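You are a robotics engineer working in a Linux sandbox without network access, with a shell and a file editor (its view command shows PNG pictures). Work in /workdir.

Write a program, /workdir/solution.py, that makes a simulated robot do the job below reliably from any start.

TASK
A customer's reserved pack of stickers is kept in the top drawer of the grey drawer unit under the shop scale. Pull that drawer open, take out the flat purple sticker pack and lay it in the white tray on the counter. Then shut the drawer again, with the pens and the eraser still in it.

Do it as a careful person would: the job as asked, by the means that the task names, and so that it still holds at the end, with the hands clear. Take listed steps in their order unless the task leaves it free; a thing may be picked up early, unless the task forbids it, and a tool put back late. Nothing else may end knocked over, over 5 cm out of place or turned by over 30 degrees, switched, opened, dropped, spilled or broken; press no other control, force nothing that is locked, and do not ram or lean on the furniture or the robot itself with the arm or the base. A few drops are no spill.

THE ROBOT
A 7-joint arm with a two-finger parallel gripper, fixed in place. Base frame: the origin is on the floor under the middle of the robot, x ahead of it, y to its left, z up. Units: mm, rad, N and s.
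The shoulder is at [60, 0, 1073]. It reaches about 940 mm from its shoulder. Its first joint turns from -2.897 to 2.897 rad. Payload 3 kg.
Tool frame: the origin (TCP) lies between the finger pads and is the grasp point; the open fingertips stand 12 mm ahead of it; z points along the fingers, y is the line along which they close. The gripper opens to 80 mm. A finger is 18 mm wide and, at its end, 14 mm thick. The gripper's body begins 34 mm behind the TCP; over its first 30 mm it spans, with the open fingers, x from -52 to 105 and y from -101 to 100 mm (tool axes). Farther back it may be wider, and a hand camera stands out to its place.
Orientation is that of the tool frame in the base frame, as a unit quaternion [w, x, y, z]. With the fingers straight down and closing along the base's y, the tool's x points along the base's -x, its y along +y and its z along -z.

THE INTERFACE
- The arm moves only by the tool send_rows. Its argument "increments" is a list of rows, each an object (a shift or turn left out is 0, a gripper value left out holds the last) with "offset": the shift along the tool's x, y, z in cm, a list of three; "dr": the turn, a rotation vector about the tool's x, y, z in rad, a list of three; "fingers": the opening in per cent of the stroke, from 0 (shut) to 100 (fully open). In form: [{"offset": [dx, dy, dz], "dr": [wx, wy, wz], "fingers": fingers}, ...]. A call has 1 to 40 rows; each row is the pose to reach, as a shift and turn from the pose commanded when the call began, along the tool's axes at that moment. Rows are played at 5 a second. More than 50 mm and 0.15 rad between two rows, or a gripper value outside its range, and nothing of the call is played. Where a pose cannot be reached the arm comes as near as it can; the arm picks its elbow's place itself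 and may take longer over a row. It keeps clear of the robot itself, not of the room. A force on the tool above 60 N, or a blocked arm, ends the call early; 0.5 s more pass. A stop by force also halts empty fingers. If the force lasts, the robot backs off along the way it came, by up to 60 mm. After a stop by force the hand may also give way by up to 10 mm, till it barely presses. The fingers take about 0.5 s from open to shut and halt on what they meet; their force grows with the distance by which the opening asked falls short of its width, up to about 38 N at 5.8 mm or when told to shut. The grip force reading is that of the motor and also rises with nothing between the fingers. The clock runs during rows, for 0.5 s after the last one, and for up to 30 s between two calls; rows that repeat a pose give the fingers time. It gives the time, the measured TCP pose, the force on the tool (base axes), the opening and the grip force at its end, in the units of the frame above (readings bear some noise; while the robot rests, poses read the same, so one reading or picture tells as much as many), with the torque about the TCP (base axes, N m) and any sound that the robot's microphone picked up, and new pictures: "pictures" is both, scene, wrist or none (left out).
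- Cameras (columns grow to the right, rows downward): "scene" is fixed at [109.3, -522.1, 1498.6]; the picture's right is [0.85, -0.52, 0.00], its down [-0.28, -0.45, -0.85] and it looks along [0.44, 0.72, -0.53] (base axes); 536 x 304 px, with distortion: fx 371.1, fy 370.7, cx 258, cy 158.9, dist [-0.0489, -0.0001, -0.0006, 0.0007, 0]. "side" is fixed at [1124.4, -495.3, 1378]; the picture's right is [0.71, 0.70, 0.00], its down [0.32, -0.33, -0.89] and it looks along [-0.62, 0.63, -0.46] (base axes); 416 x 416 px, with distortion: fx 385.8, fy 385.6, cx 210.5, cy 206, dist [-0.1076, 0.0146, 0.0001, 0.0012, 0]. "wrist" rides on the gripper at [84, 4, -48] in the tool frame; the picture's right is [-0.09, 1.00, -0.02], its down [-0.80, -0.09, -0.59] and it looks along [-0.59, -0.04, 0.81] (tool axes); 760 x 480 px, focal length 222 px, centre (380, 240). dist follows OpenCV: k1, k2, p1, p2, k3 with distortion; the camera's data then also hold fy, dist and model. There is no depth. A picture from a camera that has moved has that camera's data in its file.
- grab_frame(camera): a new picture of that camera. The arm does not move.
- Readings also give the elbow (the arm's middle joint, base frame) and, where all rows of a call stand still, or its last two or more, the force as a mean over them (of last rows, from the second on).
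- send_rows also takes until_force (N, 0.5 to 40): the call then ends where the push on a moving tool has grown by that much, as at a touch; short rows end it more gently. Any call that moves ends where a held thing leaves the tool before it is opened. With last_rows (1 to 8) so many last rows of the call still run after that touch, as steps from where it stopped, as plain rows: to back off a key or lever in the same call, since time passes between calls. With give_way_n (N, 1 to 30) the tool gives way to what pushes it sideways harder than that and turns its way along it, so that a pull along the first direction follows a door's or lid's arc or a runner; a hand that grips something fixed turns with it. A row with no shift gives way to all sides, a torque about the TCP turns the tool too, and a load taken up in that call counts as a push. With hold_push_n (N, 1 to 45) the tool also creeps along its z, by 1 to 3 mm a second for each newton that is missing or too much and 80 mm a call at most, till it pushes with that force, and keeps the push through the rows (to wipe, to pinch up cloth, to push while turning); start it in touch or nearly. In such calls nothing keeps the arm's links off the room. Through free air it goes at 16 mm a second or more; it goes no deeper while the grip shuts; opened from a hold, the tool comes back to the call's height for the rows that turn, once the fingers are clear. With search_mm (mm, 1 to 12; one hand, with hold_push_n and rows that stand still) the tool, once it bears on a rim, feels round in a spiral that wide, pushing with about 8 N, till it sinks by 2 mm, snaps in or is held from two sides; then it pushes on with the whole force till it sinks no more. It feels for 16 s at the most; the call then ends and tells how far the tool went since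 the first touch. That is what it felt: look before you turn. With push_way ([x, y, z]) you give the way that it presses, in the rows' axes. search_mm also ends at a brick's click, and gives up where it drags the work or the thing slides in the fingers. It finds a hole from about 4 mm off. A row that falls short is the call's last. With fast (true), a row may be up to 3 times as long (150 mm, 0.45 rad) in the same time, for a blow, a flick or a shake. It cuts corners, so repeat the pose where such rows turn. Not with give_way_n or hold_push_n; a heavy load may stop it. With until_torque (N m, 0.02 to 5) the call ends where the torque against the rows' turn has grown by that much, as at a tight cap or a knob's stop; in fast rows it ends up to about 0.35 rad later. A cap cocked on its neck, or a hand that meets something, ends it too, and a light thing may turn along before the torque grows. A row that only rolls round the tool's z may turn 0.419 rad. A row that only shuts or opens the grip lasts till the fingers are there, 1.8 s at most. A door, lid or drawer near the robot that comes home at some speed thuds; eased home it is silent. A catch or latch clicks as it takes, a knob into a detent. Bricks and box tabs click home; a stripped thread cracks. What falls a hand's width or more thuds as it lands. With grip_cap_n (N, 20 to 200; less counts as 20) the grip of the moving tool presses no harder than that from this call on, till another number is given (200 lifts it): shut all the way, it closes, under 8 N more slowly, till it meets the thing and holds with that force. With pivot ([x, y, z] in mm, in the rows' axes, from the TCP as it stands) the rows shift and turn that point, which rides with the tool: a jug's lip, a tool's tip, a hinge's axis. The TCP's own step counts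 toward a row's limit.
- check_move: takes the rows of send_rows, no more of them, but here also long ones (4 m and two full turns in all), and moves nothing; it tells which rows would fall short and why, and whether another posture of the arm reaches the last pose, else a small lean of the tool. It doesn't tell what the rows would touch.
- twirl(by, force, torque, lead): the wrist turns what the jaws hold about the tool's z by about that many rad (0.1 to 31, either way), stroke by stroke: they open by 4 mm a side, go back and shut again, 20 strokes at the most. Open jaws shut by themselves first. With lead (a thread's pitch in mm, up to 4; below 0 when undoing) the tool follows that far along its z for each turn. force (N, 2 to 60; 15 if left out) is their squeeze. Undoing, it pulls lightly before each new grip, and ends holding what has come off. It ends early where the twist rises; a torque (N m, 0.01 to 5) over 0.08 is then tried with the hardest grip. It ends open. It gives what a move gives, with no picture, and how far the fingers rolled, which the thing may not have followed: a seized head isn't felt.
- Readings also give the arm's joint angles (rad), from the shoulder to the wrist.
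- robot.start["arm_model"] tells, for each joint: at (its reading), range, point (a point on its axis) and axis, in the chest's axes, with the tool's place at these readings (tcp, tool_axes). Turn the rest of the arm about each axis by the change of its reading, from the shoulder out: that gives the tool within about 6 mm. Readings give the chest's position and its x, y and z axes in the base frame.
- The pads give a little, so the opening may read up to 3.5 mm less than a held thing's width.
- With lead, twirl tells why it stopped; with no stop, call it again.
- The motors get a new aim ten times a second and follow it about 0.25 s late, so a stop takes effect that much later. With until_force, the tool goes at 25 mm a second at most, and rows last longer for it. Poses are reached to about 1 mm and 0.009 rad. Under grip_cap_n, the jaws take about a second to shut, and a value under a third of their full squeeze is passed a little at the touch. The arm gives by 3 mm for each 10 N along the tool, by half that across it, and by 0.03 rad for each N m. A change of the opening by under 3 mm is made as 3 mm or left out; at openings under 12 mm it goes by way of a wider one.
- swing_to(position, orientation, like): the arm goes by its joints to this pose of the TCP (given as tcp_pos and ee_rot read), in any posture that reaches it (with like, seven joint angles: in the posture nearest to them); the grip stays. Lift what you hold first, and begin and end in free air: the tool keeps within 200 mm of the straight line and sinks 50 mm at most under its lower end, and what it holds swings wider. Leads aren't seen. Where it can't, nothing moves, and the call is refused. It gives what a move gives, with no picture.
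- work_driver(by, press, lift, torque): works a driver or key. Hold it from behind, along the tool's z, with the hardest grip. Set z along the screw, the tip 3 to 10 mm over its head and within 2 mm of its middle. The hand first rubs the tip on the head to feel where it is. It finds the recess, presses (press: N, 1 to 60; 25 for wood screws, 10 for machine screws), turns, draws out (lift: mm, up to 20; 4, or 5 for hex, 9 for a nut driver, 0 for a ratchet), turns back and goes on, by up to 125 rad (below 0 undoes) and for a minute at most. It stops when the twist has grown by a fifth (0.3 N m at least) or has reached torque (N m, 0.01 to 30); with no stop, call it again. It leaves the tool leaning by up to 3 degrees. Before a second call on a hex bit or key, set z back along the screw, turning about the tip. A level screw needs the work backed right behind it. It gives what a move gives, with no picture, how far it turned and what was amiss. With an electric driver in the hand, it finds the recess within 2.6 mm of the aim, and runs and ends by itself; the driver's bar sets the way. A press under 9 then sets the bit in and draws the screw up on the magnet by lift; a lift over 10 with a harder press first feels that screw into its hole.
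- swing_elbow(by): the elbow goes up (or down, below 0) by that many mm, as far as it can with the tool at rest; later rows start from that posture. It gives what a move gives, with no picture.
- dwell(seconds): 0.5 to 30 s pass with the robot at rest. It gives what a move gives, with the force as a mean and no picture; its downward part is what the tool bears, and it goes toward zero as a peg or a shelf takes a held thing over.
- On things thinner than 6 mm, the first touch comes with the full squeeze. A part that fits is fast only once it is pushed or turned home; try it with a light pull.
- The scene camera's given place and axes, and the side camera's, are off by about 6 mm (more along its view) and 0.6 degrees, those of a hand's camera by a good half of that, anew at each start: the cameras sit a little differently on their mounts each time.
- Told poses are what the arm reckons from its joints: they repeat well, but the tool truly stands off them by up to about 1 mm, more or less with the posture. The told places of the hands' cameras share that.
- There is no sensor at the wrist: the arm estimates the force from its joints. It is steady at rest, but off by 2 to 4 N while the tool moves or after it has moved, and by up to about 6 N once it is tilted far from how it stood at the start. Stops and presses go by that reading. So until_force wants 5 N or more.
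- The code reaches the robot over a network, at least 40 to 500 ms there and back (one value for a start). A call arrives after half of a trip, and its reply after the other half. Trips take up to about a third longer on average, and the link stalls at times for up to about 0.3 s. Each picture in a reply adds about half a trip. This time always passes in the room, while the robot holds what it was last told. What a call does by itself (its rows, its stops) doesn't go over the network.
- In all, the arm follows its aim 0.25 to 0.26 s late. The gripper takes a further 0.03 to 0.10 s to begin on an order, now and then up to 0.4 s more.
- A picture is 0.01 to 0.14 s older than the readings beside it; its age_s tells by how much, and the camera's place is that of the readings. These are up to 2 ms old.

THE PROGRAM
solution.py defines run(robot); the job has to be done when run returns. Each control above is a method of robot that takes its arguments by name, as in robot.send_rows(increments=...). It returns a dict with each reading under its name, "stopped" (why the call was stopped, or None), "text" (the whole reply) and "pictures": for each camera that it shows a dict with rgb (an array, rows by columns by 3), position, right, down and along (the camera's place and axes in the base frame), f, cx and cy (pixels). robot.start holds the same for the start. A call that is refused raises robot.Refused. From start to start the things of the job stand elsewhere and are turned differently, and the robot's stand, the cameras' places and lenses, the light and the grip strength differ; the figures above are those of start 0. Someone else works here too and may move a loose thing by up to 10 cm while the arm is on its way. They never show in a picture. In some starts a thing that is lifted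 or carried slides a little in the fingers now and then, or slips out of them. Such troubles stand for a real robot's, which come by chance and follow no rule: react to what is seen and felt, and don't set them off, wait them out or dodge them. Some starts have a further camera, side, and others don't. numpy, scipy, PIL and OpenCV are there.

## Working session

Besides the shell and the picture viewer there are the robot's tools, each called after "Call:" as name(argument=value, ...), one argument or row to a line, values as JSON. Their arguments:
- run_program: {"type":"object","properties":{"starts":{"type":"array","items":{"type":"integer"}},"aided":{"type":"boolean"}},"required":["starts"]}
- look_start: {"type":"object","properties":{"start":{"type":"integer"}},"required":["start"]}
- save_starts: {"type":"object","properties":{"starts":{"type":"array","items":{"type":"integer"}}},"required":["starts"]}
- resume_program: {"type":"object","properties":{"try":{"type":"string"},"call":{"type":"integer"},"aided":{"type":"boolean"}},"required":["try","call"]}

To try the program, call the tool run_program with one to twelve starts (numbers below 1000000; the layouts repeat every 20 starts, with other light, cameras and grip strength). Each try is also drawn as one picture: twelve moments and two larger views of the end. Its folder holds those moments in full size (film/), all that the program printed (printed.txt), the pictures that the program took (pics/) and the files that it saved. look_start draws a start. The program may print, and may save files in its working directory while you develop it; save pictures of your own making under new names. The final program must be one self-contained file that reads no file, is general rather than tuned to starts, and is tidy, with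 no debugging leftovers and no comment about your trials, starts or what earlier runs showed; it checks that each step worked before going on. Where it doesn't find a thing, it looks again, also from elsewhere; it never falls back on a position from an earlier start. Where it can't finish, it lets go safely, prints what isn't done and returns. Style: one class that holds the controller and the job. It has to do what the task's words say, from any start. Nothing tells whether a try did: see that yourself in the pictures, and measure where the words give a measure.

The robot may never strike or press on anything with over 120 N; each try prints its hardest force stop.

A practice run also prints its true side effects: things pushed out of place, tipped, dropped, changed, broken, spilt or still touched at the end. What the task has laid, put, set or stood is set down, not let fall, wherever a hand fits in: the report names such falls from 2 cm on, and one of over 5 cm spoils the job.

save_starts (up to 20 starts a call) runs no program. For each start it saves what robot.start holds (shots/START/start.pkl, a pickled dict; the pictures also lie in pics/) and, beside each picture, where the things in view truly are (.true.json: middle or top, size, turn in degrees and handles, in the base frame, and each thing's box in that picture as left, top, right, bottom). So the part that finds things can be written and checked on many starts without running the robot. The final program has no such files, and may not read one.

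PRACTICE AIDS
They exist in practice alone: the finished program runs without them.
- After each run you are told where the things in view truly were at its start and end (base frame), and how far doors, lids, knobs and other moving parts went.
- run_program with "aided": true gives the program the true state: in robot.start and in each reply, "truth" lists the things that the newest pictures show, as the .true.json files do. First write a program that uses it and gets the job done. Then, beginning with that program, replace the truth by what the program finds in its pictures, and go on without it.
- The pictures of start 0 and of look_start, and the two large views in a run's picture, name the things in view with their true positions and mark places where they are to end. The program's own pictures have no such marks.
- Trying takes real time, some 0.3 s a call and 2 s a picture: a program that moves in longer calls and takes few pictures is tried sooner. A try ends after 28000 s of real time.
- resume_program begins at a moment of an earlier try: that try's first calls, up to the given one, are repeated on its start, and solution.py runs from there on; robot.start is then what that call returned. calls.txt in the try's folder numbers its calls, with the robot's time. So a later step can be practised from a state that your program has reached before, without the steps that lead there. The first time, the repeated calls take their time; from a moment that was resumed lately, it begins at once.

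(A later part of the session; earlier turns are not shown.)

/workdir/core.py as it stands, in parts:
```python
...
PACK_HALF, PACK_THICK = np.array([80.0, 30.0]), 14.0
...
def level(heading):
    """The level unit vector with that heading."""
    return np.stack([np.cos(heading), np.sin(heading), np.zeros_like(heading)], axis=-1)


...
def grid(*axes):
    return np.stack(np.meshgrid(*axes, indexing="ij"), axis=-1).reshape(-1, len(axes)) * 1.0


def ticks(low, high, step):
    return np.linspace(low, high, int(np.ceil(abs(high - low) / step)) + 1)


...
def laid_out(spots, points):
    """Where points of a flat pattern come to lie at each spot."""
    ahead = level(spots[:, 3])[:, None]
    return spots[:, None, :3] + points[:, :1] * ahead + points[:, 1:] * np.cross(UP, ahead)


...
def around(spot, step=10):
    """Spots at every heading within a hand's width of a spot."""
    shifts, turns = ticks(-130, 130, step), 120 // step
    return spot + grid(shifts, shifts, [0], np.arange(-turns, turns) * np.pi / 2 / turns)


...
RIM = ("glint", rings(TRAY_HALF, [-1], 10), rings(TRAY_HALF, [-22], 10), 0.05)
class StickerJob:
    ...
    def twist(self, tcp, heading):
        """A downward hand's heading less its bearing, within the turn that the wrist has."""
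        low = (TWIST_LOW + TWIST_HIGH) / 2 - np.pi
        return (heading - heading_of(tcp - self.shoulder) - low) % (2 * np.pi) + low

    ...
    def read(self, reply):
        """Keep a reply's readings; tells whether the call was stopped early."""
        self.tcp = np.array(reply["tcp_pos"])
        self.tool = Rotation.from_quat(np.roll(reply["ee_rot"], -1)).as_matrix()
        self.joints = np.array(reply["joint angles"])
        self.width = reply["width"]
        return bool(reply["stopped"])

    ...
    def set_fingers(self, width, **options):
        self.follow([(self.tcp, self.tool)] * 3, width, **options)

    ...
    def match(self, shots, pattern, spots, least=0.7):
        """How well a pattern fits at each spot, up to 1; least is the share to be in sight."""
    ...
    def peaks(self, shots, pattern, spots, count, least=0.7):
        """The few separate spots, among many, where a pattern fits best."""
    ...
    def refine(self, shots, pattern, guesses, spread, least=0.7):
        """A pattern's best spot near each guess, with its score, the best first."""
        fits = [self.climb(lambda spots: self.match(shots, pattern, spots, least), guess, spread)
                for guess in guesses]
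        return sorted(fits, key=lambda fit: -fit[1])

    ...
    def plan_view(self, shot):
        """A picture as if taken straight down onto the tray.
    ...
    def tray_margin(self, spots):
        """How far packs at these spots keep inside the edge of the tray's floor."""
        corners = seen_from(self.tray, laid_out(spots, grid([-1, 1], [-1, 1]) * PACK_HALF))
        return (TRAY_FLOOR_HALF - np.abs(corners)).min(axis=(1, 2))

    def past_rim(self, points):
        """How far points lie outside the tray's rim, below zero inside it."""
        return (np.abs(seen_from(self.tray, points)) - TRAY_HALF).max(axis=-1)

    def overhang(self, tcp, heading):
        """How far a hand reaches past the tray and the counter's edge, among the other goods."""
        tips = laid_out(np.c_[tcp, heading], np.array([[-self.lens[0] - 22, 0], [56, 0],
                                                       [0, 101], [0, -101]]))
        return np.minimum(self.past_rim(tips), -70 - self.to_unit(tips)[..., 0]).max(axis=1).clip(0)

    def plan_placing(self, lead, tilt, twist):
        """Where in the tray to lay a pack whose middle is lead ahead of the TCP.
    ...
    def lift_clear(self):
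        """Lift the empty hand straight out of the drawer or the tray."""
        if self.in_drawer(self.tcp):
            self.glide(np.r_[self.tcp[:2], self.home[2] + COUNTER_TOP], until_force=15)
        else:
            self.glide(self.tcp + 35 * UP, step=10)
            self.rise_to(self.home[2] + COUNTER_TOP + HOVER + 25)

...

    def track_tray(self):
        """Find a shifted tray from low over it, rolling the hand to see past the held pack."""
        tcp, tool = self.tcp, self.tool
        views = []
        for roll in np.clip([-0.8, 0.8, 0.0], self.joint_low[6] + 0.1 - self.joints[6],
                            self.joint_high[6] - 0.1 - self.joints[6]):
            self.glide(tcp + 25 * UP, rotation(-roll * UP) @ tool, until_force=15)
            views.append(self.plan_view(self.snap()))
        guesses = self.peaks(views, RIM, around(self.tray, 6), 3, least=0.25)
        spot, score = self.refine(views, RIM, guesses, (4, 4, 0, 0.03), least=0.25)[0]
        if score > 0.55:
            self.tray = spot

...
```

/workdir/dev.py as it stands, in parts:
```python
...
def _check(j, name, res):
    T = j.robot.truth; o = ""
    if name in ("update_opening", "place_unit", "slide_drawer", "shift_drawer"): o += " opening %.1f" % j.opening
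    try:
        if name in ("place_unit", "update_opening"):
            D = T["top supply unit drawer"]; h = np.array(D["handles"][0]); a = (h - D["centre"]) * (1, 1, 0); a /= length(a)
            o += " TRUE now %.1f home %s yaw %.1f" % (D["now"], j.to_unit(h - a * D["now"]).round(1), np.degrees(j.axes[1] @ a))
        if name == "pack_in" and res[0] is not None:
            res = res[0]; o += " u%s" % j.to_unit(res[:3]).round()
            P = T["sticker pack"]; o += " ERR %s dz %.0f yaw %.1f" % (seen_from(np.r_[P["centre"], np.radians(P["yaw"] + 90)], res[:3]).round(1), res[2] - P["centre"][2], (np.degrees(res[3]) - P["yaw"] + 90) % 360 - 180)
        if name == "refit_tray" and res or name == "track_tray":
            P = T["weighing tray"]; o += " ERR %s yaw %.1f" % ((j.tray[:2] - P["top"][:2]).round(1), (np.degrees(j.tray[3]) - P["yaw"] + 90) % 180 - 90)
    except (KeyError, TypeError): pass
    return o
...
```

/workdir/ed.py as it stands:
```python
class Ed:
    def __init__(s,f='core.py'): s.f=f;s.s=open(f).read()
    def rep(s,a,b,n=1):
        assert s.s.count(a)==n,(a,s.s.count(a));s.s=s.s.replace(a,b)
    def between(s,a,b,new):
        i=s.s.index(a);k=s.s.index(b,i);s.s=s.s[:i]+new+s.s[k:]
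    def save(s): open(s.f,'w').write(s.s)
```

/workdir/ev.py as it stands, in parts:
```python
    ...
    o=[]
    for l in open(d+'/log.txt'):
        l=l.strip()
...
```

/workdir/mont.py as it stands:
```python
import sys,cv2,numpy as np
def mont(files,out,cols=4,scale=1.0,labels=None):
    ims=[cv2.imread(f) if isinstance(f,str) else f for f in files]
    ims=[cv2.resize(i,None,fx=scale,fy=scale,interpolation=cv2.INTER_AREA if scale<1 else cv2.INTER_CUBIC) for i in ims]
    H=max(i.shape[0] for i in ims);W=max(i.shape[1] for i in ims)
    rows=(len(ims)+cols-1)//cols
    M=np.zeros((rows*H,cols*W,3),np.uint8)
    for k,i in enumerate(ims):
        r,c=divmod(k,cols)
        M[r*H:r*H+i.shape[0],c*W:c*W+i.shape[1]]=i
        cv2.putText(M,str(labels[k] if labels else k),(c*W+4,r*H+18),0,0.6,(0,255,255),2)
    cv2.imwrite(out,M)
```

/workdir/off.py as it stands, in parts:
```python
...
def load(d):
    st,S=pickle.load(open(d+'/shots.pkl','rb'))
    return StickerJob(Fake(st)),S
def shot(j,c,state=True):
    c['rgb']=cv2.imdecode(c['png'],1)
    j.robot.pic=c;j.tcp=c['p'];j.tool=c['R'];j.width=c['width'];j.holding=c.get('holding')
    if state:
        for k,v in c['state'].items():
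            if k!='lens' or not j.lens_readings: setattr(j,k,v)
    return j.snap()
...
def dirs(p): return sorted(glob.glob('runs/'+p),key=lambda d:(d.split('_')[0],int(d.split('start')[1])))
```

View /workdir/v/p.png

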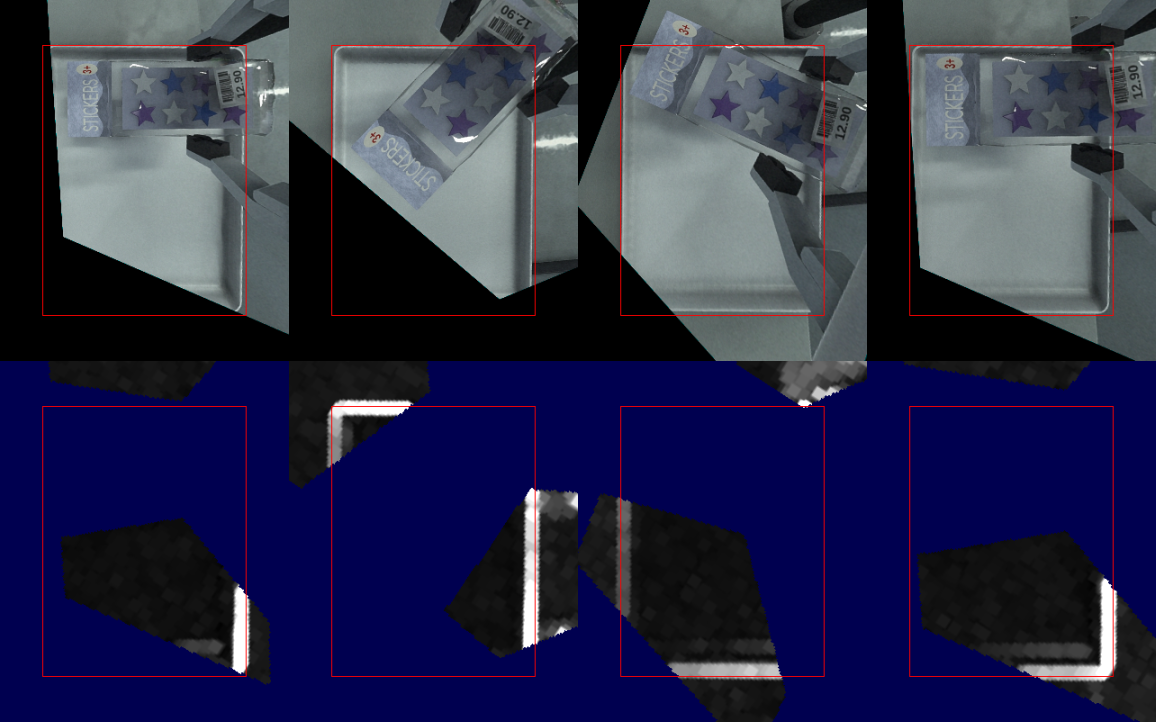

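```bash
cd /workdir && cat > e33.py <<'EOF'
from ed import Ed
e = Ed()
e.rep('''        cost = (60 * np.exp(-margin / 18) + 0.5 * self.overhang(tcp, heading)
                + 1.5 * np.abs(self.twist(tcp, heading) - twist))
''', '''        jaws = self.past_rim(laid_out(np.c_[tcp, heading], grid([0], [-54, 54]))).max(axis=1)
        cost = (60 * np.exp(-margin / 18) + 2 * (jaws + 12).clip(0)
                + 0.5 * self.overhang(tcp, heading) + 1.5 * abs(self.twist(tcp, heading) - twist))
''')
e.rep('''        self.set_fingers(80)
        if self.holding == "pack":
            self.lift_clear()
        self.holding = None
''', '''        elif self.holding == "pack":
            self.set_fingers(2 * PACK_HALF[1] + 11)
            self.lift_clear()
        self.set_fingers(80)
        self.holding = None
''')
e.rep('''        if score > 0.55:
            self.tray = spot

''', '''        if score > 0.55:
            spots = spot + grid(ticks(-14, 14, 2), ticks(-14, 14, 2), [0], ticks(-0.06, 0.06, 0.03))
            scores = self.match(views, RIM, spots, least=0.18)
            self.tray = spots[scores > scores.max() - 0.02].mean(axis=0)

''')
e.save()
EOF
python e33.py; awk 'length>100' core.py; grep -n "def let_go" -A12 core.py; cat >> t19.py <<'EOF'
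spot=j.refine(views[1:],RIM,guesses,(4,4,0,0.03),least=0.25)[0][0]
spots = spot + grid(ticks(-14, 14, 2), ticks(-14, 14, 2), [0], ticks(-0.06, 0.06, 0.03))
scores = j.match(views[1:], RIM, spots, least=0.18)
print('centred',spots[scores > scores.max() - 0.02].mean(axis=0)-true)
for dx in (0,3,6):
  j.tray=true+(0,dx-3,0,0)
  for lead in (-40,-20,0,20,40):
    o=[]
    for tilt in (-0.36,-0.24,-0.12,0):
        s,l,c=j.plan_placing(lead,tilt,2.5);o.append('%5.0f m%3.0f dl%.2f'%(c,j.tray_margin((s+np.r_[lead*level(s[3]),0])[None])[0],l-tilt))
    print(dx,lead,' | '.join(o))
EOF
python t19.py | tail -16
cat > t20.py <<'EOF'
from off import *
import os
for d in dirs('0*'):
    if not os.path.exists(d+'/shots.pkl') or not os.path.exists(d+'/log.txt') or 'track_tray(' not in open(d+'/log.txt').read(): continue
    try:
        j,S=load(d)
        for c in S[:8]: shot(j,c)
        K=[k for k,c in enumerate(S) if c['tag'].endswith('track_tray')][:3]
        views=[j.plan_view(shot(j,S[k])) for k in K]
        P=S[K[-1]+1]['truth']['weighing tray']
    except Exception as e: print(d,'skip',repr(e)[:40]);continue
    true=np.r_[P['top'][:2],j.tray[2],np.radians(P['yaw'])]
    guesses=j.peaks(views,RIM,around(j.tray,6),3,least=0.25)
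    spot,sc=j.refine(views,RIM,guesses,(4,4,0,0.03),least=0.25)[0]
    spots = spot + grid(ticks(-14, 14, 2), ticks(-14, 14, 2), [0], ticks(-0.06, 0.06, 0.03))
    scores = j.match(views, RIM, spots, least=0.18)
    print(d[5:],'%.2f'%sc,(j.tray-true)[:2].round(),(spot-true)[:2].round(1),(spots[scores > scores.max() - 0.02].mean(axis=0)-true)[:2].round(1))
EOF
python t20.py
```

```text
775:    def let_go(self):
776-        """Free the hand of whatever it holds and back it off."""
777-        if self.holding == "drawer":
778-            self.set_fingers(50)
779-            self.glide(self.tcp - STAND_OFF * self.tool[:, 2], step=10)
780-        elif self.holding == "pack":
781-            self.set_fingers(2 * PACK_HALF[1] + 11)
782-            self.lift_clear()
783-        self.set_fingers(80)
784-        self.holding = None
785-
786-    def recheck_drawer(self):
787-        """Look where the drawer stands; tells whether its handle was seen."""
centred [ 0.19 -2.08 -0.   -0.01]
0 -40    15 m 25 dl0.00 |    15 m 25 dl0.00 |    51 m 25 dl-0.12 |    87 m 25 dl-0.24
0 -20    15 m 25 dl0.00 |    38 m 15 dl0.00 |    74 m 15 dl-0.12 |   110 m 15 dl-0.24
0 0    43 m 15 dl0.00 |    79 m 15 dl-0.12 |   115 m 15 dl-0.24 |   160 m  5 dl-0.24
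0 20    80 m 10 dl-0.12 |   116 m 10 dl-0.24 |   169 m  5 dl-0.24 |   115 m 15 dl0.24
0 40   118 m 10 dl-0.24 |   179 m  5 dl-0.24 |   128 m  4 dl0.24 |    92 m 25 dl0.24
3 -40    15 m 25 dl0.00 |    15 m 25 dl0.00 |    51 m 25 dl-0.12 |    87 m 25 dl-0.24
3 -20    16 m 25 dl0.00 |    38 m 15 dl0.00 |    74 m 15 dl-0.12 |   110 m 15 dl-0.24
3 0    44 m 15 dl0.00 |    80 m 15 dl-0.12 |   116 m 15 dl-0.24 |   160 m  5 dl-0.24
3 20    80 m 10 dl-0.12 |   116 m 10 dl-0.24 |   169 m  5 dl-0.24 |   115 m 15 dl0.24
3 40   131 m  5 dl-0.24 |   179 m  5 dl-0.24 |   134 m  5 dl0.24 |    92 m 25 dl0.24
6 -40    15 m 25 dl0.00 |    26 m 15 dl0.00 |    58 m  5 dl0.00 |    94 m  5 dl-0.12
6 -20    26 m 15 dl0.00 |    58 m  5 dl0.00 |    94 m  5 dl-0.12 |   130 m  5 dl-0.24
6 0    59 m  5 dl0.00 |    95 m  5 dl-0.12 |   131 m  5 dl-0.24 |   inf m  5 dl-0.24
6 20    91 m 15 dl-0.12 |   127 m 15 dl-0.24 |   inf m  5 dl-0.24 |   132 m  5 dl0.24
6 40   144 m  5 dl-0.12 |   180 m  5 dl-0.24 |   134 m  5 dl0.24 |    98 m  5 dl0.12
006_start0 1.00 [-4. -1.] [-3.8 -0.6] [-2.4 -1.6]
007_start1 0.99 [ 2. -1.] [ 0.3 -3.4] [-0.8 -3.4]
007_start2 1.00 [-4.  0.] [-3.3  0.5] [-3.7  1.3]
007_start4 0.78 [-1. -3.] [ 5.3 -5.5] [ 3.3 -3.7]
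007_start5 1.00 [ 2. -2.] [ 2.5 -2.1] [6.5 2.4]
007_start6 1.00 [-3. -2.] [-3.1 -1.9] [-1.8 -1.7]
007_start7 1.00 [ 2. 22.] [-0.8 -1.2] [-2.8 -7.2]
007_start9 0.96 [10. -6.] [ 1.3 -4.7] [ 0.1 -3.1]
007_start10 1.00 [ 1. -4.] [ 0.7 -3.7] [ 0.9 -3.1]
008_start11 0.99 [-1.  0.] [-0.3  0.8] [-0.3 -0.2]
008_start14 1.00 [ 1. -3.] [ 1.2 -2.6] [-1.4 -3.1]
008_start16 1.00 [ 0. -1.] [ 1.9 -3.2] [ 2.6 -2.5]
008_start18 0.94 [ 2. -1.] [ 1.1 -2. ] [ 1.1 -2. ]
009_start19 0.98 [-2. -1.] [-0.5 -9.5] [ 2.8 -3.1]
010_start20 1.00 [-42. -72.] [ 5.1 -1.6] [2.4 0.9]
010_start21 1.00 [-53. -34.] [-1.8 -5.9] [ 1.  -0.9]
010_start22 0.98 [89.  8.] [-0.1 -3.1] [-2.5 -1.4]
010_start23 1.00 [-61. -74.] [-7.4 -2.9] [-3.1  0.1]
010_start24 1.00 [ 64. -37.] [-0.9 -1.9] [ 2.8 -5.2]
013_start36 1.00 [ 5. -3.] [-6.4  3. ] [ 1.2 -0.1]
013_start44 0.96 [ 2. -2.] [ 1.7 -2.5] [-2.5  2.4]
014_start53 0.58 [145.   3.] [56.8  4.1] [53.3  4.6]
runs/017_start104 skip KeyError('weighing tray')
031_start4144 0.99 [-1. -5.] [-1.2 -8.9] [-0.9 -2.5]
```

```bash
cd /workdir && cp core.py solution.py && cp core.py final_v2.py && python -c "import solution" && echo ok
```

```text
ok
```

Call:
run_program(
  starts=[7200,7201,7202,7203,7204,7205,7206,7207,7208,7209],
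)

```text
start 7200: the program ran to its end; ended at 207 s after 101 calls; force stops 0; side effects: none; picture: runs/032_start7200/film.png
truly, at the start (base frame, mm): top supply unit drawer middle [929.0, 222.0, 782.0], slid to 94.7 (shut 0.0, open 475.0); sticker pack middle [874.0, 176.0, 771.0], turned -97.0 degrees; weighing tray top [628.0, 549.0, 906.0], turned 119.0 degrees; weighing tray middle [628.0, 549.0, 912.0], turned 119.0 degrees
truly, at the end (base frame, mm): top supply unit drawer middle [997.0, 288.0, 782.0], slid to 0.1 (shut 0.0, open 475.0); sticker pack middle [608.0, 543.0, 914.0], turned 29.0 degrees; weighing tray top [629.0, 549.0, 906.0], turned 119.0 degrees; shop scale tare button middle [1049.0, 143.0, 968.0], slid to -0.0 (shut 0.0, open 2.0)
truly, parts that move: top supply unit drawer slides from 0 (shut) to 475 (open) mm: 94.7 at the start, 0.1 to 444.9 on the way, 0.1 at the end; shop scale tare button slides from 0 (shut) to 2 (open) mm: -0 at the start, -0 to -0 on the way, -0 at the end; second supply unit drawer slides from 0 (shut) to 475 (open) mm: 0 at the start, 0 to 0 on the way, 0 at the end; third supply unit drawer slides from 0 (shut) to 475 (open) mm: 0 at the start, 0 to 0 on the way, 0 at the end

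start 7201: the program ran to its end; ended at 166 s after 75 calls; force stops 0; side effects: none; picture: runs/032_start7201/film.png
truly, at the start (base frame, mm): top supply unit drawer middle [553.0, 751.0, 773.0], slid to 88.8 (shut 0.0, open 475.0); sticker pack middle [624.0, 654.0, 761.0], turned 119.0 degrees; weighing tray top [8.0, 774.0, 897.0], turned 100.0 degrees
truly, at the end (base frame, mm): top supply unit drawer middle [555.0, 839.0, 773.0], slid to 0.2 (shut 0.0, open 475.0); sticker pack middle [6.0, 778.0, 905.0], turned -4.0 degrees; weighing tray top [8.0, 774.0, 897.0], turned 100.0 degrees; shop scale tare button middle [584.0, 785.0, 958.0], slid to -0.0 (shut 0.0, open 2.0)
truly, parts that move: top supply unit drawer slides from 0 (shut) to 475 (open) mm: 88.8 at the start, 0.2 to 444.1 on the way, 0.2 at the end; shop scale tare button slides from 0 (shut) to 2 (open) mm: -0 at the start, -0 to -0 on the way, -0 at the end; supply cupboard door turns from 0 (shut) to 108 (open) degrees: 0 at the start, 0 to 0 on the way, 0 at the end; third supply unit drawer slides from 0 (shut) to 475 (open) mm: 0 at the start, 0 to 0 on the way, 0 at the end

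start 7202: the program ran to its end; ended at 152 s after 72 calls; force stops 0; side effects: none; picture: runs/032_start7202/film.png
truly, at the start (base frame, mm): top supply unit drawer middle [830.0, -464.0, 773.0], slid to 55.1 (shut 0.0, open 475.0); sticker pack middle [874.0, -605.0, 761.0], turned 12.0 degrees; weighing tray top [760.0, -139.0, 897.0], turned -79.0 degrees
truly, at the end (base frame, mm): top supply unit drawer middle [884.0, -460.0, 773.0], slid to 0.2 (shut 0.0, open 475.0); sticker pack middle [747.0, -141.0, 905.0], turned 11.0 degrees; weighing tray top [760.0, -139.0, 897.0], turned -79.0 degrees; shop scale tare button middle [877.0, -651.0, 958.0], slid to -0.0 (shut 0.0, open 2.0); weighing tray middle [760.0, -139.0, 903.0], turned -79.0 degrees; shop scale middle [970.0, -526.0, 1104.0], turned -59.0 degrees
truly, parts that move: top supply unit drawer slides from 0 (shut) to 475 (open) mm: 55.1 at the start, 0.2 to 447.4 on the way, 0.2 at the end; shop scale tare button slides from 0 (shut) to 2 (open) mm: -0 at the start, -0 to -0 on the way, -0 at the end; second supply unit drawer slides from 0 (shut) to 475 (open) mm: 0 at the start, 0 to 0 on the way, 0 at the end; third supply unit drawer slides from 0 (shut) to 475 (open) mm: 0 at the start, 0 to 0 on the way, 0 at the end

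start 7203: the program ran to its end; ended at 173 s after 69 calls; force stops 0; side effects: none; picture: runs/032_start7203/film.png
truly, at the start (base frame, mm): top supply unit drawer middle [876.0, 482.0, 779.0], slid to 0.0 (shut 0.0, open 475.0); weighing tray top [552.0, 664.0, 903.0], turned 147.0 degrees; weighing tray middle [552.0, 664.0, 909.0], turned 147.0 degrees
truly, at the end (base frame, mm): top supply unit drawer middle [876.0, 482.0, 779.0], slid to 0.3 (shut 0.0, open 475.0); sticker pack middle [500.0, 649.0, 911.0], turned 57.0 degrees; weighing tray top [552.0, 664.0, 903.0], turned 147.0 degrees; shop scale tare button middle [890.0, 396.0, 965.0], slid to -0.0 (shut 0.0, open 2.0); shop scale middle [1004.0, 502.0, 1110.0], turned -70.0 degrees
truly, parts that move: top supply unit drawer slides from 0 (shut) to 475 (open) mm: 0 at the start, 0 to 444.9 on the way, 0.3 at the end; shop scale tare button slides from 0 (shut) to 2 (open) mm: -0 at the start, -0 to -0 on the way, -0 at the end; second supply unit drawer slides from 0 (shut) to 475 (open) mm: 0 at the start, 0 to 0 on the way, 0 at the end; third supply unit drawer slides from 0 (shut) to 475 (open) mm: 0 at the start, 0 to 0 on the way, 0 at the end

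start 7204: the program ran to its end; ended at 193 s after 78 calls; force stops 0; side effects: none; picture: runs/032_start7204/film.png
truly, at the start (base frame, mm): top supply unit drawer middle [811.0, 392.0, 776.0], slid to 83.9 (shut 0.0, open 475.0); sticker pack middle [744.0, 459.0, 764.0], turned 123.0 degrees; weighing tray top [388.0, 840.0, 900.0], turned 123.0 degrees
truly, at the end (base frame, mm): top supply unit drawer middle [877.0, 444.0, 776.0], slid to 0.0 (shut 0.0, open 475.0); sticker pack middle [415.0, 774.0, 908.0], turned -57.0 degrees; weighing tray top [388.0, 840.0, 900.0], turned 123.0 degrees; shop scale tare button middle [997.0, 277.0, 961.0], slid to -0.0 (shut 0.0, open 2.0); shop scale middle [1011.0, 432.0, 1107.0], turned -28.0 degrees
truly, parts that move: top supply unit drawer slides from 0 (shut) to 475 (open) mm: 83.9 at the start, -0 to 447.5 on the way, 0 at the end; shop scale tare button slides from 0 (shut) to 2 (open) mm: -0 at the start, -0 to -0 on the way, -0 at the end; second supply unit drawer slides from 0 (shut) to 475 (open) mm: 0 at the start, 0 to 0 on the way, 0 at the end; supply cupboard door turns from 0 (shut) to 108 (open) degrees: 0 at the start, 0 to 0 on the way, 0 at the end; third supply unit drawer slides from 0 (shut) to 475 (open) mm: 0 at the start, 0 to 0 on the way, 0 at the end

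start 7205: the program ran to its end; ended at 180 s after 86 calls; force stops 0; side effects: none; picture: runs/032_start7205/film.png
truly, at the start (base frame, mm): top supply unit drawer middle [689.0, 617.0, 772.0], slid to 54.8 (shut 0.0, open 475.0); sticker pack middle [651.0, 537.0, 760.0], turned -177.0 degrees; weighing tray top [123.0, 565.0, 896.0], turned -142.0 degrees; weighing tray middle [123.0, 565.0, 902.0], turned -142.0 degrees
truly, at the end (base frame, mm): top supply unit drawer middle [689.0, 672.0, 772.0], slid to 0.0 (shut 0.0, open 475.0); sticker pack middle [117.0, 568.0, 904.0], turned -52.0 degrees; weighing tray top [123.0, 565.0, 896.0], turned -142.0 degrees; shop scale middle [756.0, 769.0, 1103.0], turned 58.0 degrees
truly, parts that move: top supply unit drawer slides from 0 (shut) to 475 (open) mm: 54.8 at the start, -0 to 446.3 on the way, 0 at the end; second supply unit drawer slides from 0 (shut) to 475 (open) mm: 0 at the start, 0 to 0 on the way, 0 at the end; third supply unit drawer slides from 0 (shut) to 475 (open) mm: 0 at the start, 0 to 0 on the way, 0 at the end; supply cupboard door turns from 0 (shut) to 108 (open) degrees: 0 at the start, 0 to 0 on the way, 0 at the end

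start 7206: the program ran to its end; ended at 179 s after 70 calls; force stops 0; side effects: none; picture: runs/032_start7206/film.png
truly, at the start (base frame, mm): top supply unit drawer middle [786.0, 587.0, 777.0], slid to 0.0 (shut 0.0, open 475.0); weighing tray top [393.0, 788.0, 901.0], turned 41.0 degrees
truly, at the end (base frame, mm): top supply unit drawer middle [786.0, 587.0, 777.0], slid to 0.0 (shut 0.0, open 475.0); sticker pack middle [384.0, 794.0, 909.0], turned 131.0 degrees; weighing tray top [393.0, 788.0, 901.0], turned 41.0 degrees; shop scale tare button middle [771.0, 528.0, 962.0], slid to -0.0 (shut 0.0, open 2.0); shop scale middle [911.0, 597.0, 1108.0], turned -87.0 degrees
truly, parts that move: top supply unit drawer slides from 0 (shut) to 475 (open) mm: 0 at the start, 0 to 446.1 on the way, 0 at the end; shop scale tare button slides from 0 (shut) to 2 (open) mm: -0 at the start, -0 to -0 on the way, -0 at the end; second supply unit drawer slides from 0 (shut) to 475 (open) mm: 0 at the start, 0 to 0 on the way, 0 at the end; third supply unit drawer slides from 0 (shut) to 475 (open) mm: 0 at the start, 0 to 0 on the way, 0 at the end

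start 7207: the program ran to its end; ended at 248 s after 108 calls; force stops 0; side effects: none; picture: runs/032_start7207/film.png
truly, at the start (base frame, mm): top supply unit drawer middle [829.0, -394.0, 780.0], slid to 0.0 (shut 0.0, open 475.0); weighing tray top [700.0, 34.0, 904.0], turned -99.0 degrees; weighing tray middle [700.0, 34.0, 910.0], turned -99.0 degrees
truly, at the end (base frame, mm): top supply unit drawer middle [829.0, -394.0, 780.0], slid to 0.1 (shut 0.0, open 475.0); sticker pack middle [703.0, 39.0, 912.0], turned -7.0 degrees; weighing tray top [701.0, 34.0, 904.0], turned -99.0 degrees; shop scale tare button middle [823.0, -589.0, 965.0], slid to -0.0 (shut 0.0, open 2.0); shop scale middle [918.0, -466.0, 1111.0], turned -61.0 degrees
truly, parts that move: top supply unit drawer slides from 0 (shut) to 475 (open) mm: 0 at the start, 0 to 444.9 on the way, 0.1 at the end; shop scale tare button slides from 0 (shut) to 2 (open) mm: -0 at the start, -0 to -0 on the way, -0 at the end; second supply unit drawer slides from 0 (shut) to 475 (open) mm: 0 at the start, 0 to 0 on the way, 0 at the end; third supply unit drawer slides from 0 (shut) to 475 (open) mm: 0 at the start, 0 to 0 on the way, 0 at the end

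start 7208: the program ran to its end; ended at 182 s after 90 calls; force stops 0; side effects: none; picture: runs/032_start7208/film.png
truly, at the start (base frame, mm): top supply unit drawer middle [723.0, 555.0, 774.0], slid to 0.0 (shut 0.0, open 475.0); weighing tray top [293.0, 784.0, 898.0], turned -74.0 degrees
truly, at the end (base frame, mm): top supply unit drawer middle [723.0, 555.0, 774.0], slid to 0.0 (shut 0.0, open 475.0); sticker pack middle [285.0, 783.0, 906.0], turned 17.0 degrees; weighing tray top [293.0, 785.0, 898.0], turned -74.0 degrees; shop scale tare button middle [872.0, 419.0, 960.0], slid to -0.0 (shut 0.0, open 2.0); shop scale middle [856.0, 574.0, 1105.0], turned -17.0 degrees
truly, parts that move: top supply unit drawer slides from 0 (shut) to 475 (open) mm: 0 at the start, 0 to 390.3 on the way, 0 at the end; shop scale tare button slides from 0 (shut) to 2 (open) mm: -0 at the start, -0 to -0 on the way, -0 at the end; second supply unit drawer slides from 0 (shut) to 475 (open) mm: 0 at the start, 0 to 0 on the way, 0 at the end; third supply unit drawer slides from 0 (shut) to 475 (open) mm: 0 at the start, 0 to 0 on the way, 0 at the end

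start 7209: the program ran to its end; ended at 246 s after 97 calls; force stops 0; side effects: none; picture: runs/032_start7209/film.png
truly, at the start (base frame, mm): top supply unit drawer middle [766.0, 272.0, 782.0], slid to 0.0 (shut 0.0, open 475.0); weighing tray top [369.0, 575.0, 906.0], turned 157.0 degrees; weighing tray middle [369.0, 575.0, 912.0], turned 157.0 degrees; shop scale tare button middle [736.0, 207.0, 967.0], slid to -0.0 (shut 0.0, open 2.0)
truly, at the end (base frame, mm): top supply unit drawer middle [766.0, 272.0, 782.0], slid to 0.0 (shut 0.0, open 475.0); sticker pack middle [368.0, 565.0, 914.0], turned -113.0 degrees; weighing tray top [369.0, 575.0, 906.0], turned 157.0 degrees; shop scale tare button middle [736.0, 207.0, 967.0], slid to -0.0 (shut 0.0, open 2.0); shop scale middle [880.0, 266.0, 1113.0], turned -91.0 degrees
truly, parts that move: top supply unit drawer slides from 0 (shut) to 475 (open) mm: 0 at the start, 0 to 305.4 on the way, 0 at the end; shop scale tare button slides from 0 (shut) to 2 (open) mm: -0 at the start, -0 to -0 on the way, -0 at the end; second supply unit drawer slides from 0 (shut) to 475 (open) mm: 0 at the start, 0 to 0 on the way, 0 at the end; third supply unit drawer slides from 0 (shut) to 475 (open) mm: 0 at the start, 0 to 0 on the way, 0 at the end
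```

Call:
run_program(
  starts=[7210,7211,7212,7213,7214,7215,7216,7217,7218,7219],
)

```text
start 7210: the program ran to its end; ended at 153 s after 71 calls; force stops 0; side effects: none; picture: runs/033_start7210/film.png
truly, at the start (base frame, mm): top supply unit drawer middle [688.0, 482.0, 779.0], slid to 39.8 (shut 0.0, open 475.0); weighing tray top [281.0, 776.0, 903.0], turned -57.0 degrees
truly, at the end (base frame, mm): top supply unit drawer middle [715.0, 512.0, 779.0], slid to 0.0 (shut 0.0, open 475.0); sticker pack middle [277.0, 752.0, 911.0], turned -147.0 degrees; weighing tray top [281.0, 776.0, 903.0], turned -57.0 degrees; shop scale middle [849.0, 526.0, 1110.0], turned 13.0 degrees; shop scale tare button middle [941.0, 400.0, 964.0], slid to -0.0 (shut 0.0, open 2.0)
truly, parts that move: top supply unit drawer slides from 0 (shut) to 475 (open) mm: 39.8 at the start, -0 to 362.5 on the way, 0 at the end; second supply unit drawer slides from 0 (shut) to 475 (open) mm: 0 at the start, 0 to 0 on the way, 0 at the end; third supply unit drawer slides from 0 (shut) to 475 (open) mm: 0 at the start, 0 to 0 on the way, 0 at the end; shop scale tare button slides from 0 (shut) to 2 (open) mm: -0 at the start, -0 to -0 on the way, -0 at the end

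start 7211: the program ran to its end; ended at 253 s after 96 calls; force stops 0; side effects: none; picture: runs/033_start7211/film.png
truly, at the start (base frame, mm): top supply unit drawer middle [895.0, 380.0, 786.0], slid to 27.4 (shut 0.0, open 475.0); weighing tray top [579.0, 599.0, 910.0], turned 114.0 degrees
truly, at the end (base frame, mm): top supply unit drawer middle [916.0, 397.0, 786.0], slid to 0.0 (shut 0.0, open 475.0); sticker pack middle [569.0, 596.0, 918.0], turned 25.0 degrees; weighing tray top [579.0, 599.0, 910.0], turned 114.0 degrees; shop scale tare button middle [951.0, 266.0, 971.0], slid to -0.0 (shut 0.0, open 2.0); shop scale middle [1033.0, 397.0, 1117.0], turned -55.0 degrees
truly, parts that move: top supply unit drawer slides from 0 (shut) to 475 (open) mm: 27.4 at the start, -0 to 446.8 on the way, 0 at the end; shop scale tare button slides from 0 (shut) to 2 (open) mm: -0 at the start, -0 to -0 on the way, -0 at the end; second supply unit drawer slides from 0 (shut) to 475 (open) mm: 0 at the start, 0 to 0 on the way, 0 at the end; third supply unit drawer slides from 0 (shut) to 475 (open) mm: 0 at the start, 0 to 0 on the way, 0 at the end

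start 7212: the program ran to its end; ended at 167 s after 70 calls; force stops 0; side effects: none; picture: runs/033_start7212/film.png
truly, at the start (base frame, mm): top supply unit drawer middle [617.0, 674.0, 770.0], slid to 0.0 (shut 0.0, open 475.0); weighing tray top [255.0, 587.0, 894.0], turned 154.0 degrees; weighing tray middle [255.0, 587.0, 900.0], turned 154.0 degrees
truly, at the end (base frame, mm): top supply unit drawer middle [617.0, 674.0, 770.0], slid to 0.0 (shut 0.0, open 475.0); sticker pack middle [248.0, 576.0, 902.0], turned -117.0 degrees; weighing tray top [255.0, 587.0, 894.0], turned 154.0 degrees; shop scale tare button middle [767.0, 625.0, 955.0], slid to -0.0 (shut 0.0, open 2.0); shop scale middle [705.0, 768.0, 1101.0], turned 1.0 degrees
truly, parts that move: top supply unit drawer slides from 0 (shut) to 475 (open) mm: 0 at the start, 0 to 445.4 on the way, 0 at the end; shop scale tare button slides from 0 (shut) to 2 (open) mm: -0 at the start, -0 to -0 on the way, -0 at the end; second supply unit drawer slides from 0 (shut) to 475 (open) mm: 0 at the start, 0 to 0 on the way, 0 at the end; third supply unit drawer slides from 0 (shut) to 475 (open) mm: 0 at the start, 0 to 0 on the way, 0 at the end

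start 7213: the program ran to its end; ended at 155 s after 67 calls; force stops 0; side effects: none; picture: runs/033_start7213/film.png
truly, at the start (base frame, mm): top supply unit drawer middle [465.0, 776.0, 786.0], slid to 88.2 (shut 0.0, open 475.0); sticker pack middle [439.0, 797.0, 774.0], turned 104.0 degrees; weighing tray top [104.0, 788.0, 910.0], turned 23.0 degrees
truly, at the end (base frame, mm): top supply unit drawer middle [470.0, 864.0, 786.0], slid to 0.0 (shut 0.0, open 475.0); sticker pack middle [116.0, 770.0, 918.0], turned 114.0 degrees; weighing tray top [104.0, 788.0, 910.0], turned 23.0 degrees; shop scale tare button middle [592.0, 786.0, 971.0], slid to -0.0 (shut 0.0, open 2.0); shop scale middle [560.0, 938.0, 1117.0], turned -11.0 degrees
truly, parts that move: top supply unit drawer slides from 0 (shut) to 475 (open) mm: 88.2 at the start, 0 to 428.6 on the way, 0 at the end; shop scale tare button slides from 0 (shut) to 2 (open) mm: -0 at the start, -0 to -0 on the way, -0 at the end; second supply unit drawer slides from 0 (shut) to 475 (open) mm: 0 at the start, 0 to 0 on the way, 0 at the end; third supply unit drawer slides from 0 (shut) to 475 (open) mm: 0 at the start, 0 to 0 on the way, 0 at the end

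start 7214: the program ran to its end; ended at 189 s after 88 calls; force stops 0; side effects: none; picture: runs/033_start7214/film.png
truly, at the start (base frame, mm): top supply unit drawer middle [968.0, 95.0, 772.0], slid to 91.7 (shut 0.0, open 475.0); sticker pack middle [882.0, 58.0, 761.0], turned -11.0 degrees; weighing tray top [615.0, 508.0, 896.0], turned -153.0 degrees
truly, at the end (base frame, mm): top supply unit drawer middle [1039.0, 152.0, 772.0], slid to 0.1 (shut 0.0, open 475.0); sticker pack middle [612.0, 520.0, 904.0], turned 119.0 degrees; weighing tray top [615.0, 508.0, 896.0], turned -153.0 degrees; shop scale tare button middle [1087.0, 25.0, 958.0], slid to -0.0 (shut 0.0, open 2.0)
truly, parts that move: top supply unit drawer slides from 0 (shut) to 475 (open) mm: 91.7 at the start, 0.1 to 447.2 on the way, 0.1 at the end; shop scale tare button slides from 0 (shut) to 2 (open) mm: -0 at the start, -0 to -0 on the way, -0 at the end; second supply unit drawer slides from 0 (shut) to 475 (open) mm: 0 at the start, 0 to 0 on the way, 0 at the end; supply cupboard door turns from 0 (shut) to 108 (open) degrees: 0 at the start, 0 to 0 on the way, 0 at the end; third supply unit drawer slides from 0 (shut) to 475 (open) mm: 0 at the start, 0 to 0 on the way, 0 at the end

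start 7215: the program ran to its end; ended at 167 s after 70 calls; force stops 0; side effects: none; picture: runs/033_start7215/film.png
truly, at the start (base frame, mm): top supply unit drawer middle [377.0, 860.0, 785.0], slid to 0.0 (shut 0.0, open 475.0); weighing tray top [-48.0, 697.0, 909.0], turned 3.0 degrees
truly, at the end (base frame, mm): top supply unit drawer middle [377.0, 860.0, 785.0], slid to 0.1 (shut 0.0, open 475.0); sticker pack middle [-53.0, 704.0, 917.0], turned -87.0 degrees; weighing tray top [-48.0, 697.0, 909.0], turned 3.0 degrees; shop scale tare button middle [468.0, 798.0, 970.0], slid to -0.0 (shut 0.0, open 2.0); shop scale middle [450.0, 953.0, 1116.0], turned -16.0 degrees
truly, parts that move: top supply unit drawer slides from 0 (shut) to 475 (open) mm: 0 at the start, 0 to 389.2 on the way, 0.1 at the end; shop scale tare button slides from 0 (shut) to 2 (open) mm: -0 at the start, -0 to -0 on the way, -0 at the end; second supply unit drawer slides from 0 (shut) to 475 (open) mm: 0 at the start, 0 to 0 on the way, 0 at the end; third supply unit drawer slides from 0 (shut) to 475 (open) mm: 0 at the start, 0 to 0 on the way, 0 at the end

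start 7216: the program ran to its end; ended at 165 s after 77 calls; force stops 0; side effects: none; picture: runs/033_start7216/film.png
truly, at the start (base frame, mm): top supply unit drawer middle [511.0, 615.0, 774.0], slid to 43.0 (shut 0.0, open 475.0); weighing tray top [47.0, 550.0, 898.0], turned -160.0 degrees
truly, at the end (base frame, mm): top supply unit drawer middle [510.0, 657.0, 774.0], slid to 0.0 (shut 0.0, open 475.0); sticker pack middle [46.0, 558.0, 906.0], turned 109.0 degrees; weighing tray top [47.0, 550.0, 898.0], turned -160.0 degrees; shop scale tare button middle [718.0, 683.0, 959.0], slid to -0.0 (shut 0.0, open 2.0); shop scale middle [576.0, 745.0, 1105.0], turned 44.0 degrees
truly, parts that move: top supply unit drawer slides from 0 (shut) to 475 (open) mm: 43 at the start, -0 to 445.7 on the way, 0 at the end; shop scale tare button slides from 0 (shut) to 2 (open) mm: -0 at the start, -0 to -0 on the way, -0 at the end

start 7217: the program ran to its end; ended at 182 s after 74 calls; force stops 0; side effects: none; picture: runs/033_start7217/film.png
truly, at the start (base frame, mm): top supply unit drawer middle [526.0, 796.0, 775.0], slid to 50.6 (shut 0.0, open 475.0); sticker pack middle [482.0, 793.0, 763.0], turned 68.0 degrees; weighing tray top [122.0, 790.0, 899.0], turned 84.0 degrees
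truly, at the end (base frame, mm): top supply unit drawer middle [528.0, 847.0, 775.0], slid to 0.0 (shut 0.0, open 475.0); sticker pack middle [129.0, 793.0, 907.0], turned -6.0 degrees; weighing tray top [122.0, 790.0, 899.0], turned 84.0 degrees; shop scale tare button middle [706.0, 816.0, 960.0], slid to -0.0 (shut 0.0, open 2.0)
truly, parts that move: top supply unit drawer slides from 0 (shut) to 475 (open) mm: 50.6 at the start, 0 to 441.8 on the way, 0 at the end; shop scale tare button slides from 0 (shut) to 2 (open) mm: -0 at the start, -0 to -0 on the way, -0 at the end; second supply unit drawer slides from 0 (shut) to 475 (open) mm: 0 at the start, 0 to 0 on the way, 0 at the end; third supply unit drawer slides from 0 (shut) to 475 (open) mm: 0 at the start, 0 to 0 on the way, 0 at the end

start 7218: the program ran to its end; ended at 170 s after 71 calls; force stops 0; side effects: none; picture: runs/033_start7218/film.png
truly, at the start (base frame, mm): top supply unit drawer middle [572.0, 736.0, 770.0], slid to 40.7 (shut 0.0, open 475.0); sticker pack middle [433.0, 659.0, 758.0], turned 44.0 degrees; weighing tray top [112.0, 687.0, 894.0], turned 93.0 degrees
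truly, at the end (base frame, mm): top supply unit drawer middle [573.0, 776.0, 770.0], slid to 0.3 (shut 0.0, open 475.0); sticker pack middle [122.0, 688.0, 902.0], turned 3.0 degrees; weighing tray top [112.0, 687.0, 894.0], turned 93.0 degrees; shop scale tare button middle [698.0, 728.0, 955.0], slid to -0.0 (shut 0.0, open 2.0)
truly, parts that move: top supply unit drawer slides from 0 (shut) to 475 (open) mm: 40.7 at the start, 0.3 to 443.5 on the way, 0.3 at the end; shop scale tare button slides from 0 (shut) to 2 (open) mm: -0 at the start, -0 to -0 on the way, -0 at the end; second supply unit drawer slides from 0 (shut) to 475 (open) mm: 0 at the start, 0 to 0 on the way, 0 at the end; third supply unit drawer slides from 0 (shut) to 475 (open) mm: 0 at the start, 0 to 0 on the way, 0 at the end

start 7219: the program ran to its end; ended at 150 s after 68 calls; force stops 0; side effects: none; picture: runs/033_start7219/film.png
truly, at the start (base frame, mm): top supply unit drawer middle [579.0, 817.0, 779.0], slid to 0.0 (shut 0.0, open 475.0); weighing tray top [291.0, 716.0, 903.0], turned -152.0 degrees; weighing tray middle [291.0, 716.0, 909.0], turned -152.0 degrees
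truly, at the end (base frame, mm): top supply unit drawer middle [579.0, 817.0, 779.0], slid to 0.0 (shut 0.0, open 475.0); sticker pack middle [299.0, 707.0, 911.0], turned 119.0 degrees; weighing tray top [291.0, 716.0, 903.0], turned -152.0 degrees; weighing tray middle [291.0, 716.0, 909.0], turned -152.0 degrees; shop scale tare button middle [785.0, 806.0, 964.0], slid to -0.0 (shut 0.0, open 2.0)
truly, parts that move: top supply unit drawer slides from 0 (shut) to 475 (open) mm: 0 at the start, 0 to 443.7 on the way, 0 at the end; shop scale tare button slides from 0 (shut) to 2 (open) mm: -0 at the start, -0 to -0 on the way, -0 at the end; second supply unit drawer slides from 0 (shut) to 475 (open) mm: 0 at the start, 0 to 0 on the way, 0 at the end; third supply unit drawer slides from 0 (shut) to 475 (open) mm: 0 at the start, 0 to 0 on the way, 0 at the end
```

```bash
cd /workdir && python - <<'EOF'
import glob,re,cv2
from mont import mont
ims=[];lab=[]
for d in sorted(glob.glob('runs/03[23]*')):
    s=''.join({'send_rows':'r','swing_to':'','grab_frame':'|','dwell':'D'}.get(l.split()[-1],'?') for l in open(d+'/calls.txt') if l[0].isdigit())
    s=re.sub(r'r+',lambda m:str(len(m[0])),s)
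    print(d[14:],s,repr(open(d+'/printed.txt').read()))
EOF
cmp solution.py runs/033_start7219/solution.py && echo same; grep -n "#" solution.py | grep -v -- "-----" | cut -c1-150 | wc -l; grep -n -i "truth\|debug\|trial\|open(\|pickle" solution.py
```

```text
7200 2|||||||8||1|1|5D4||1|1|7||1|1|5|5|10| ''
7201 2|||||||||8||1|1|6|5|10| ''
7202 2|||||||9||1|1|5|6|10| ''
7203 2|||||||9||1|1|5|6|10| ''
7204 2|||||||8||1|1|5|2|1|1|7|10| ''
7205 1|||||||9||1|1|7||1|1|6|6|10| ''
7206 2|||||||9||1|1|6|5|10| ''
7207 1|||||||9||1|1|7||1|1|5D4|||1|1|5|5|10| ''
7208 2|||||||9||1|1|5D4|||1|1|5|5|9| ''
7209 2|||||||8|2|4||2|4||||||1|5|5|9| ''
7210 2|||||||8||1|1|5|5|9| ''
7211 2|||||||9||1|1|8||1|1|1||1|1|5|5|10| ''
7212 2|||||||9||1|1|5|5|10| ''
7213 1|||||||8||1|1|5|5|10| ''
7214 1|||||||8||1|1|5D4||1|1|5|5|10| ''
7215 2|||||||9||1|1|5|5|9| ''
7216 2||||||||||9||1|1|6|5|10| ''
7217 2|||||||9||1|1|5|5|10| ''
7218 2||||||||9||1|1|5|5|10| ''
7219 2|||||||9||1|1|5|5|10| ''
same
22
```

View /workdir/runs/032_start7207/film.png

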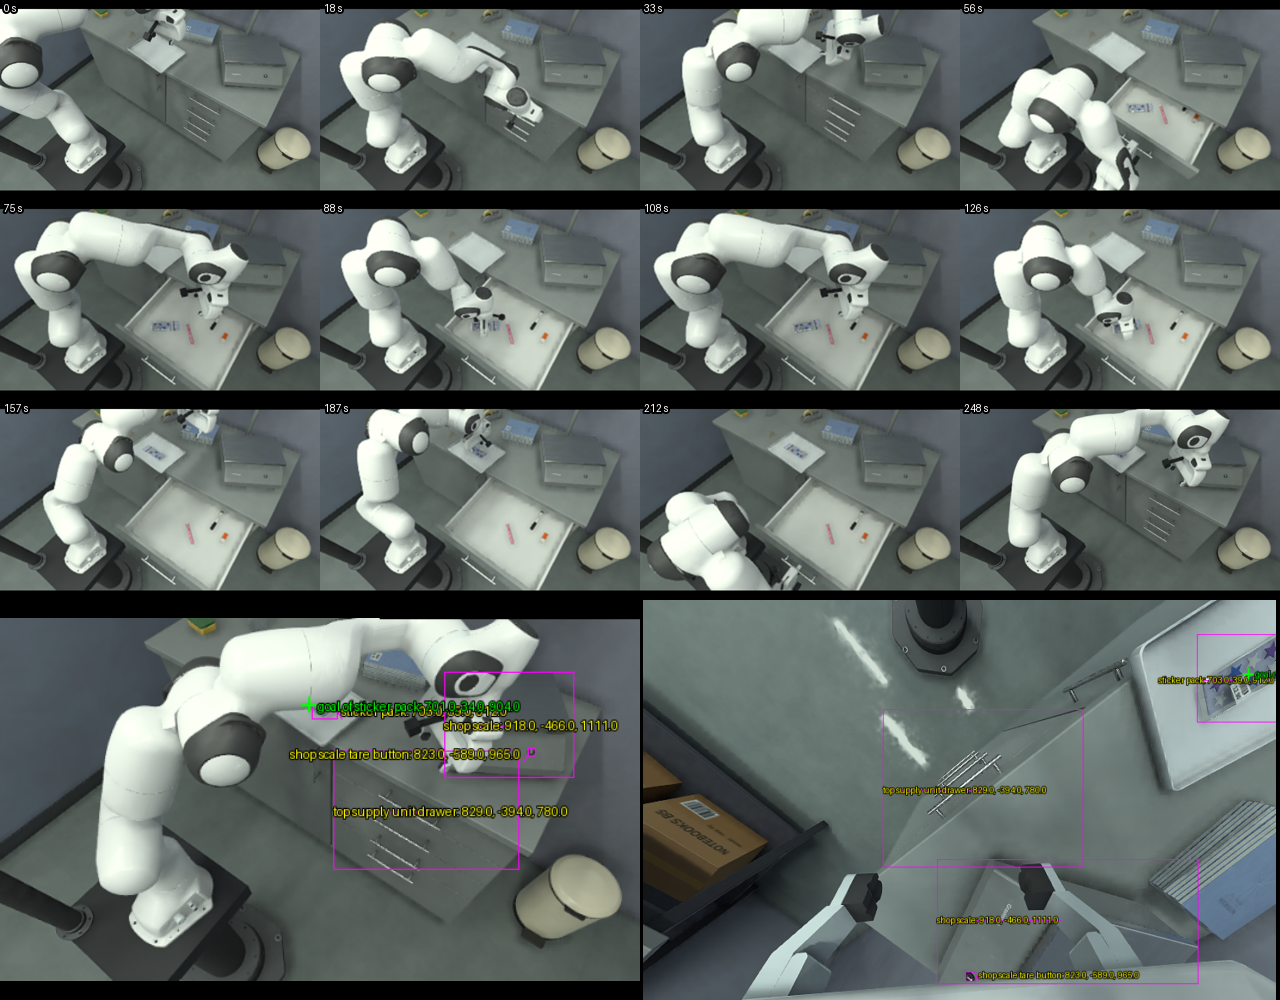

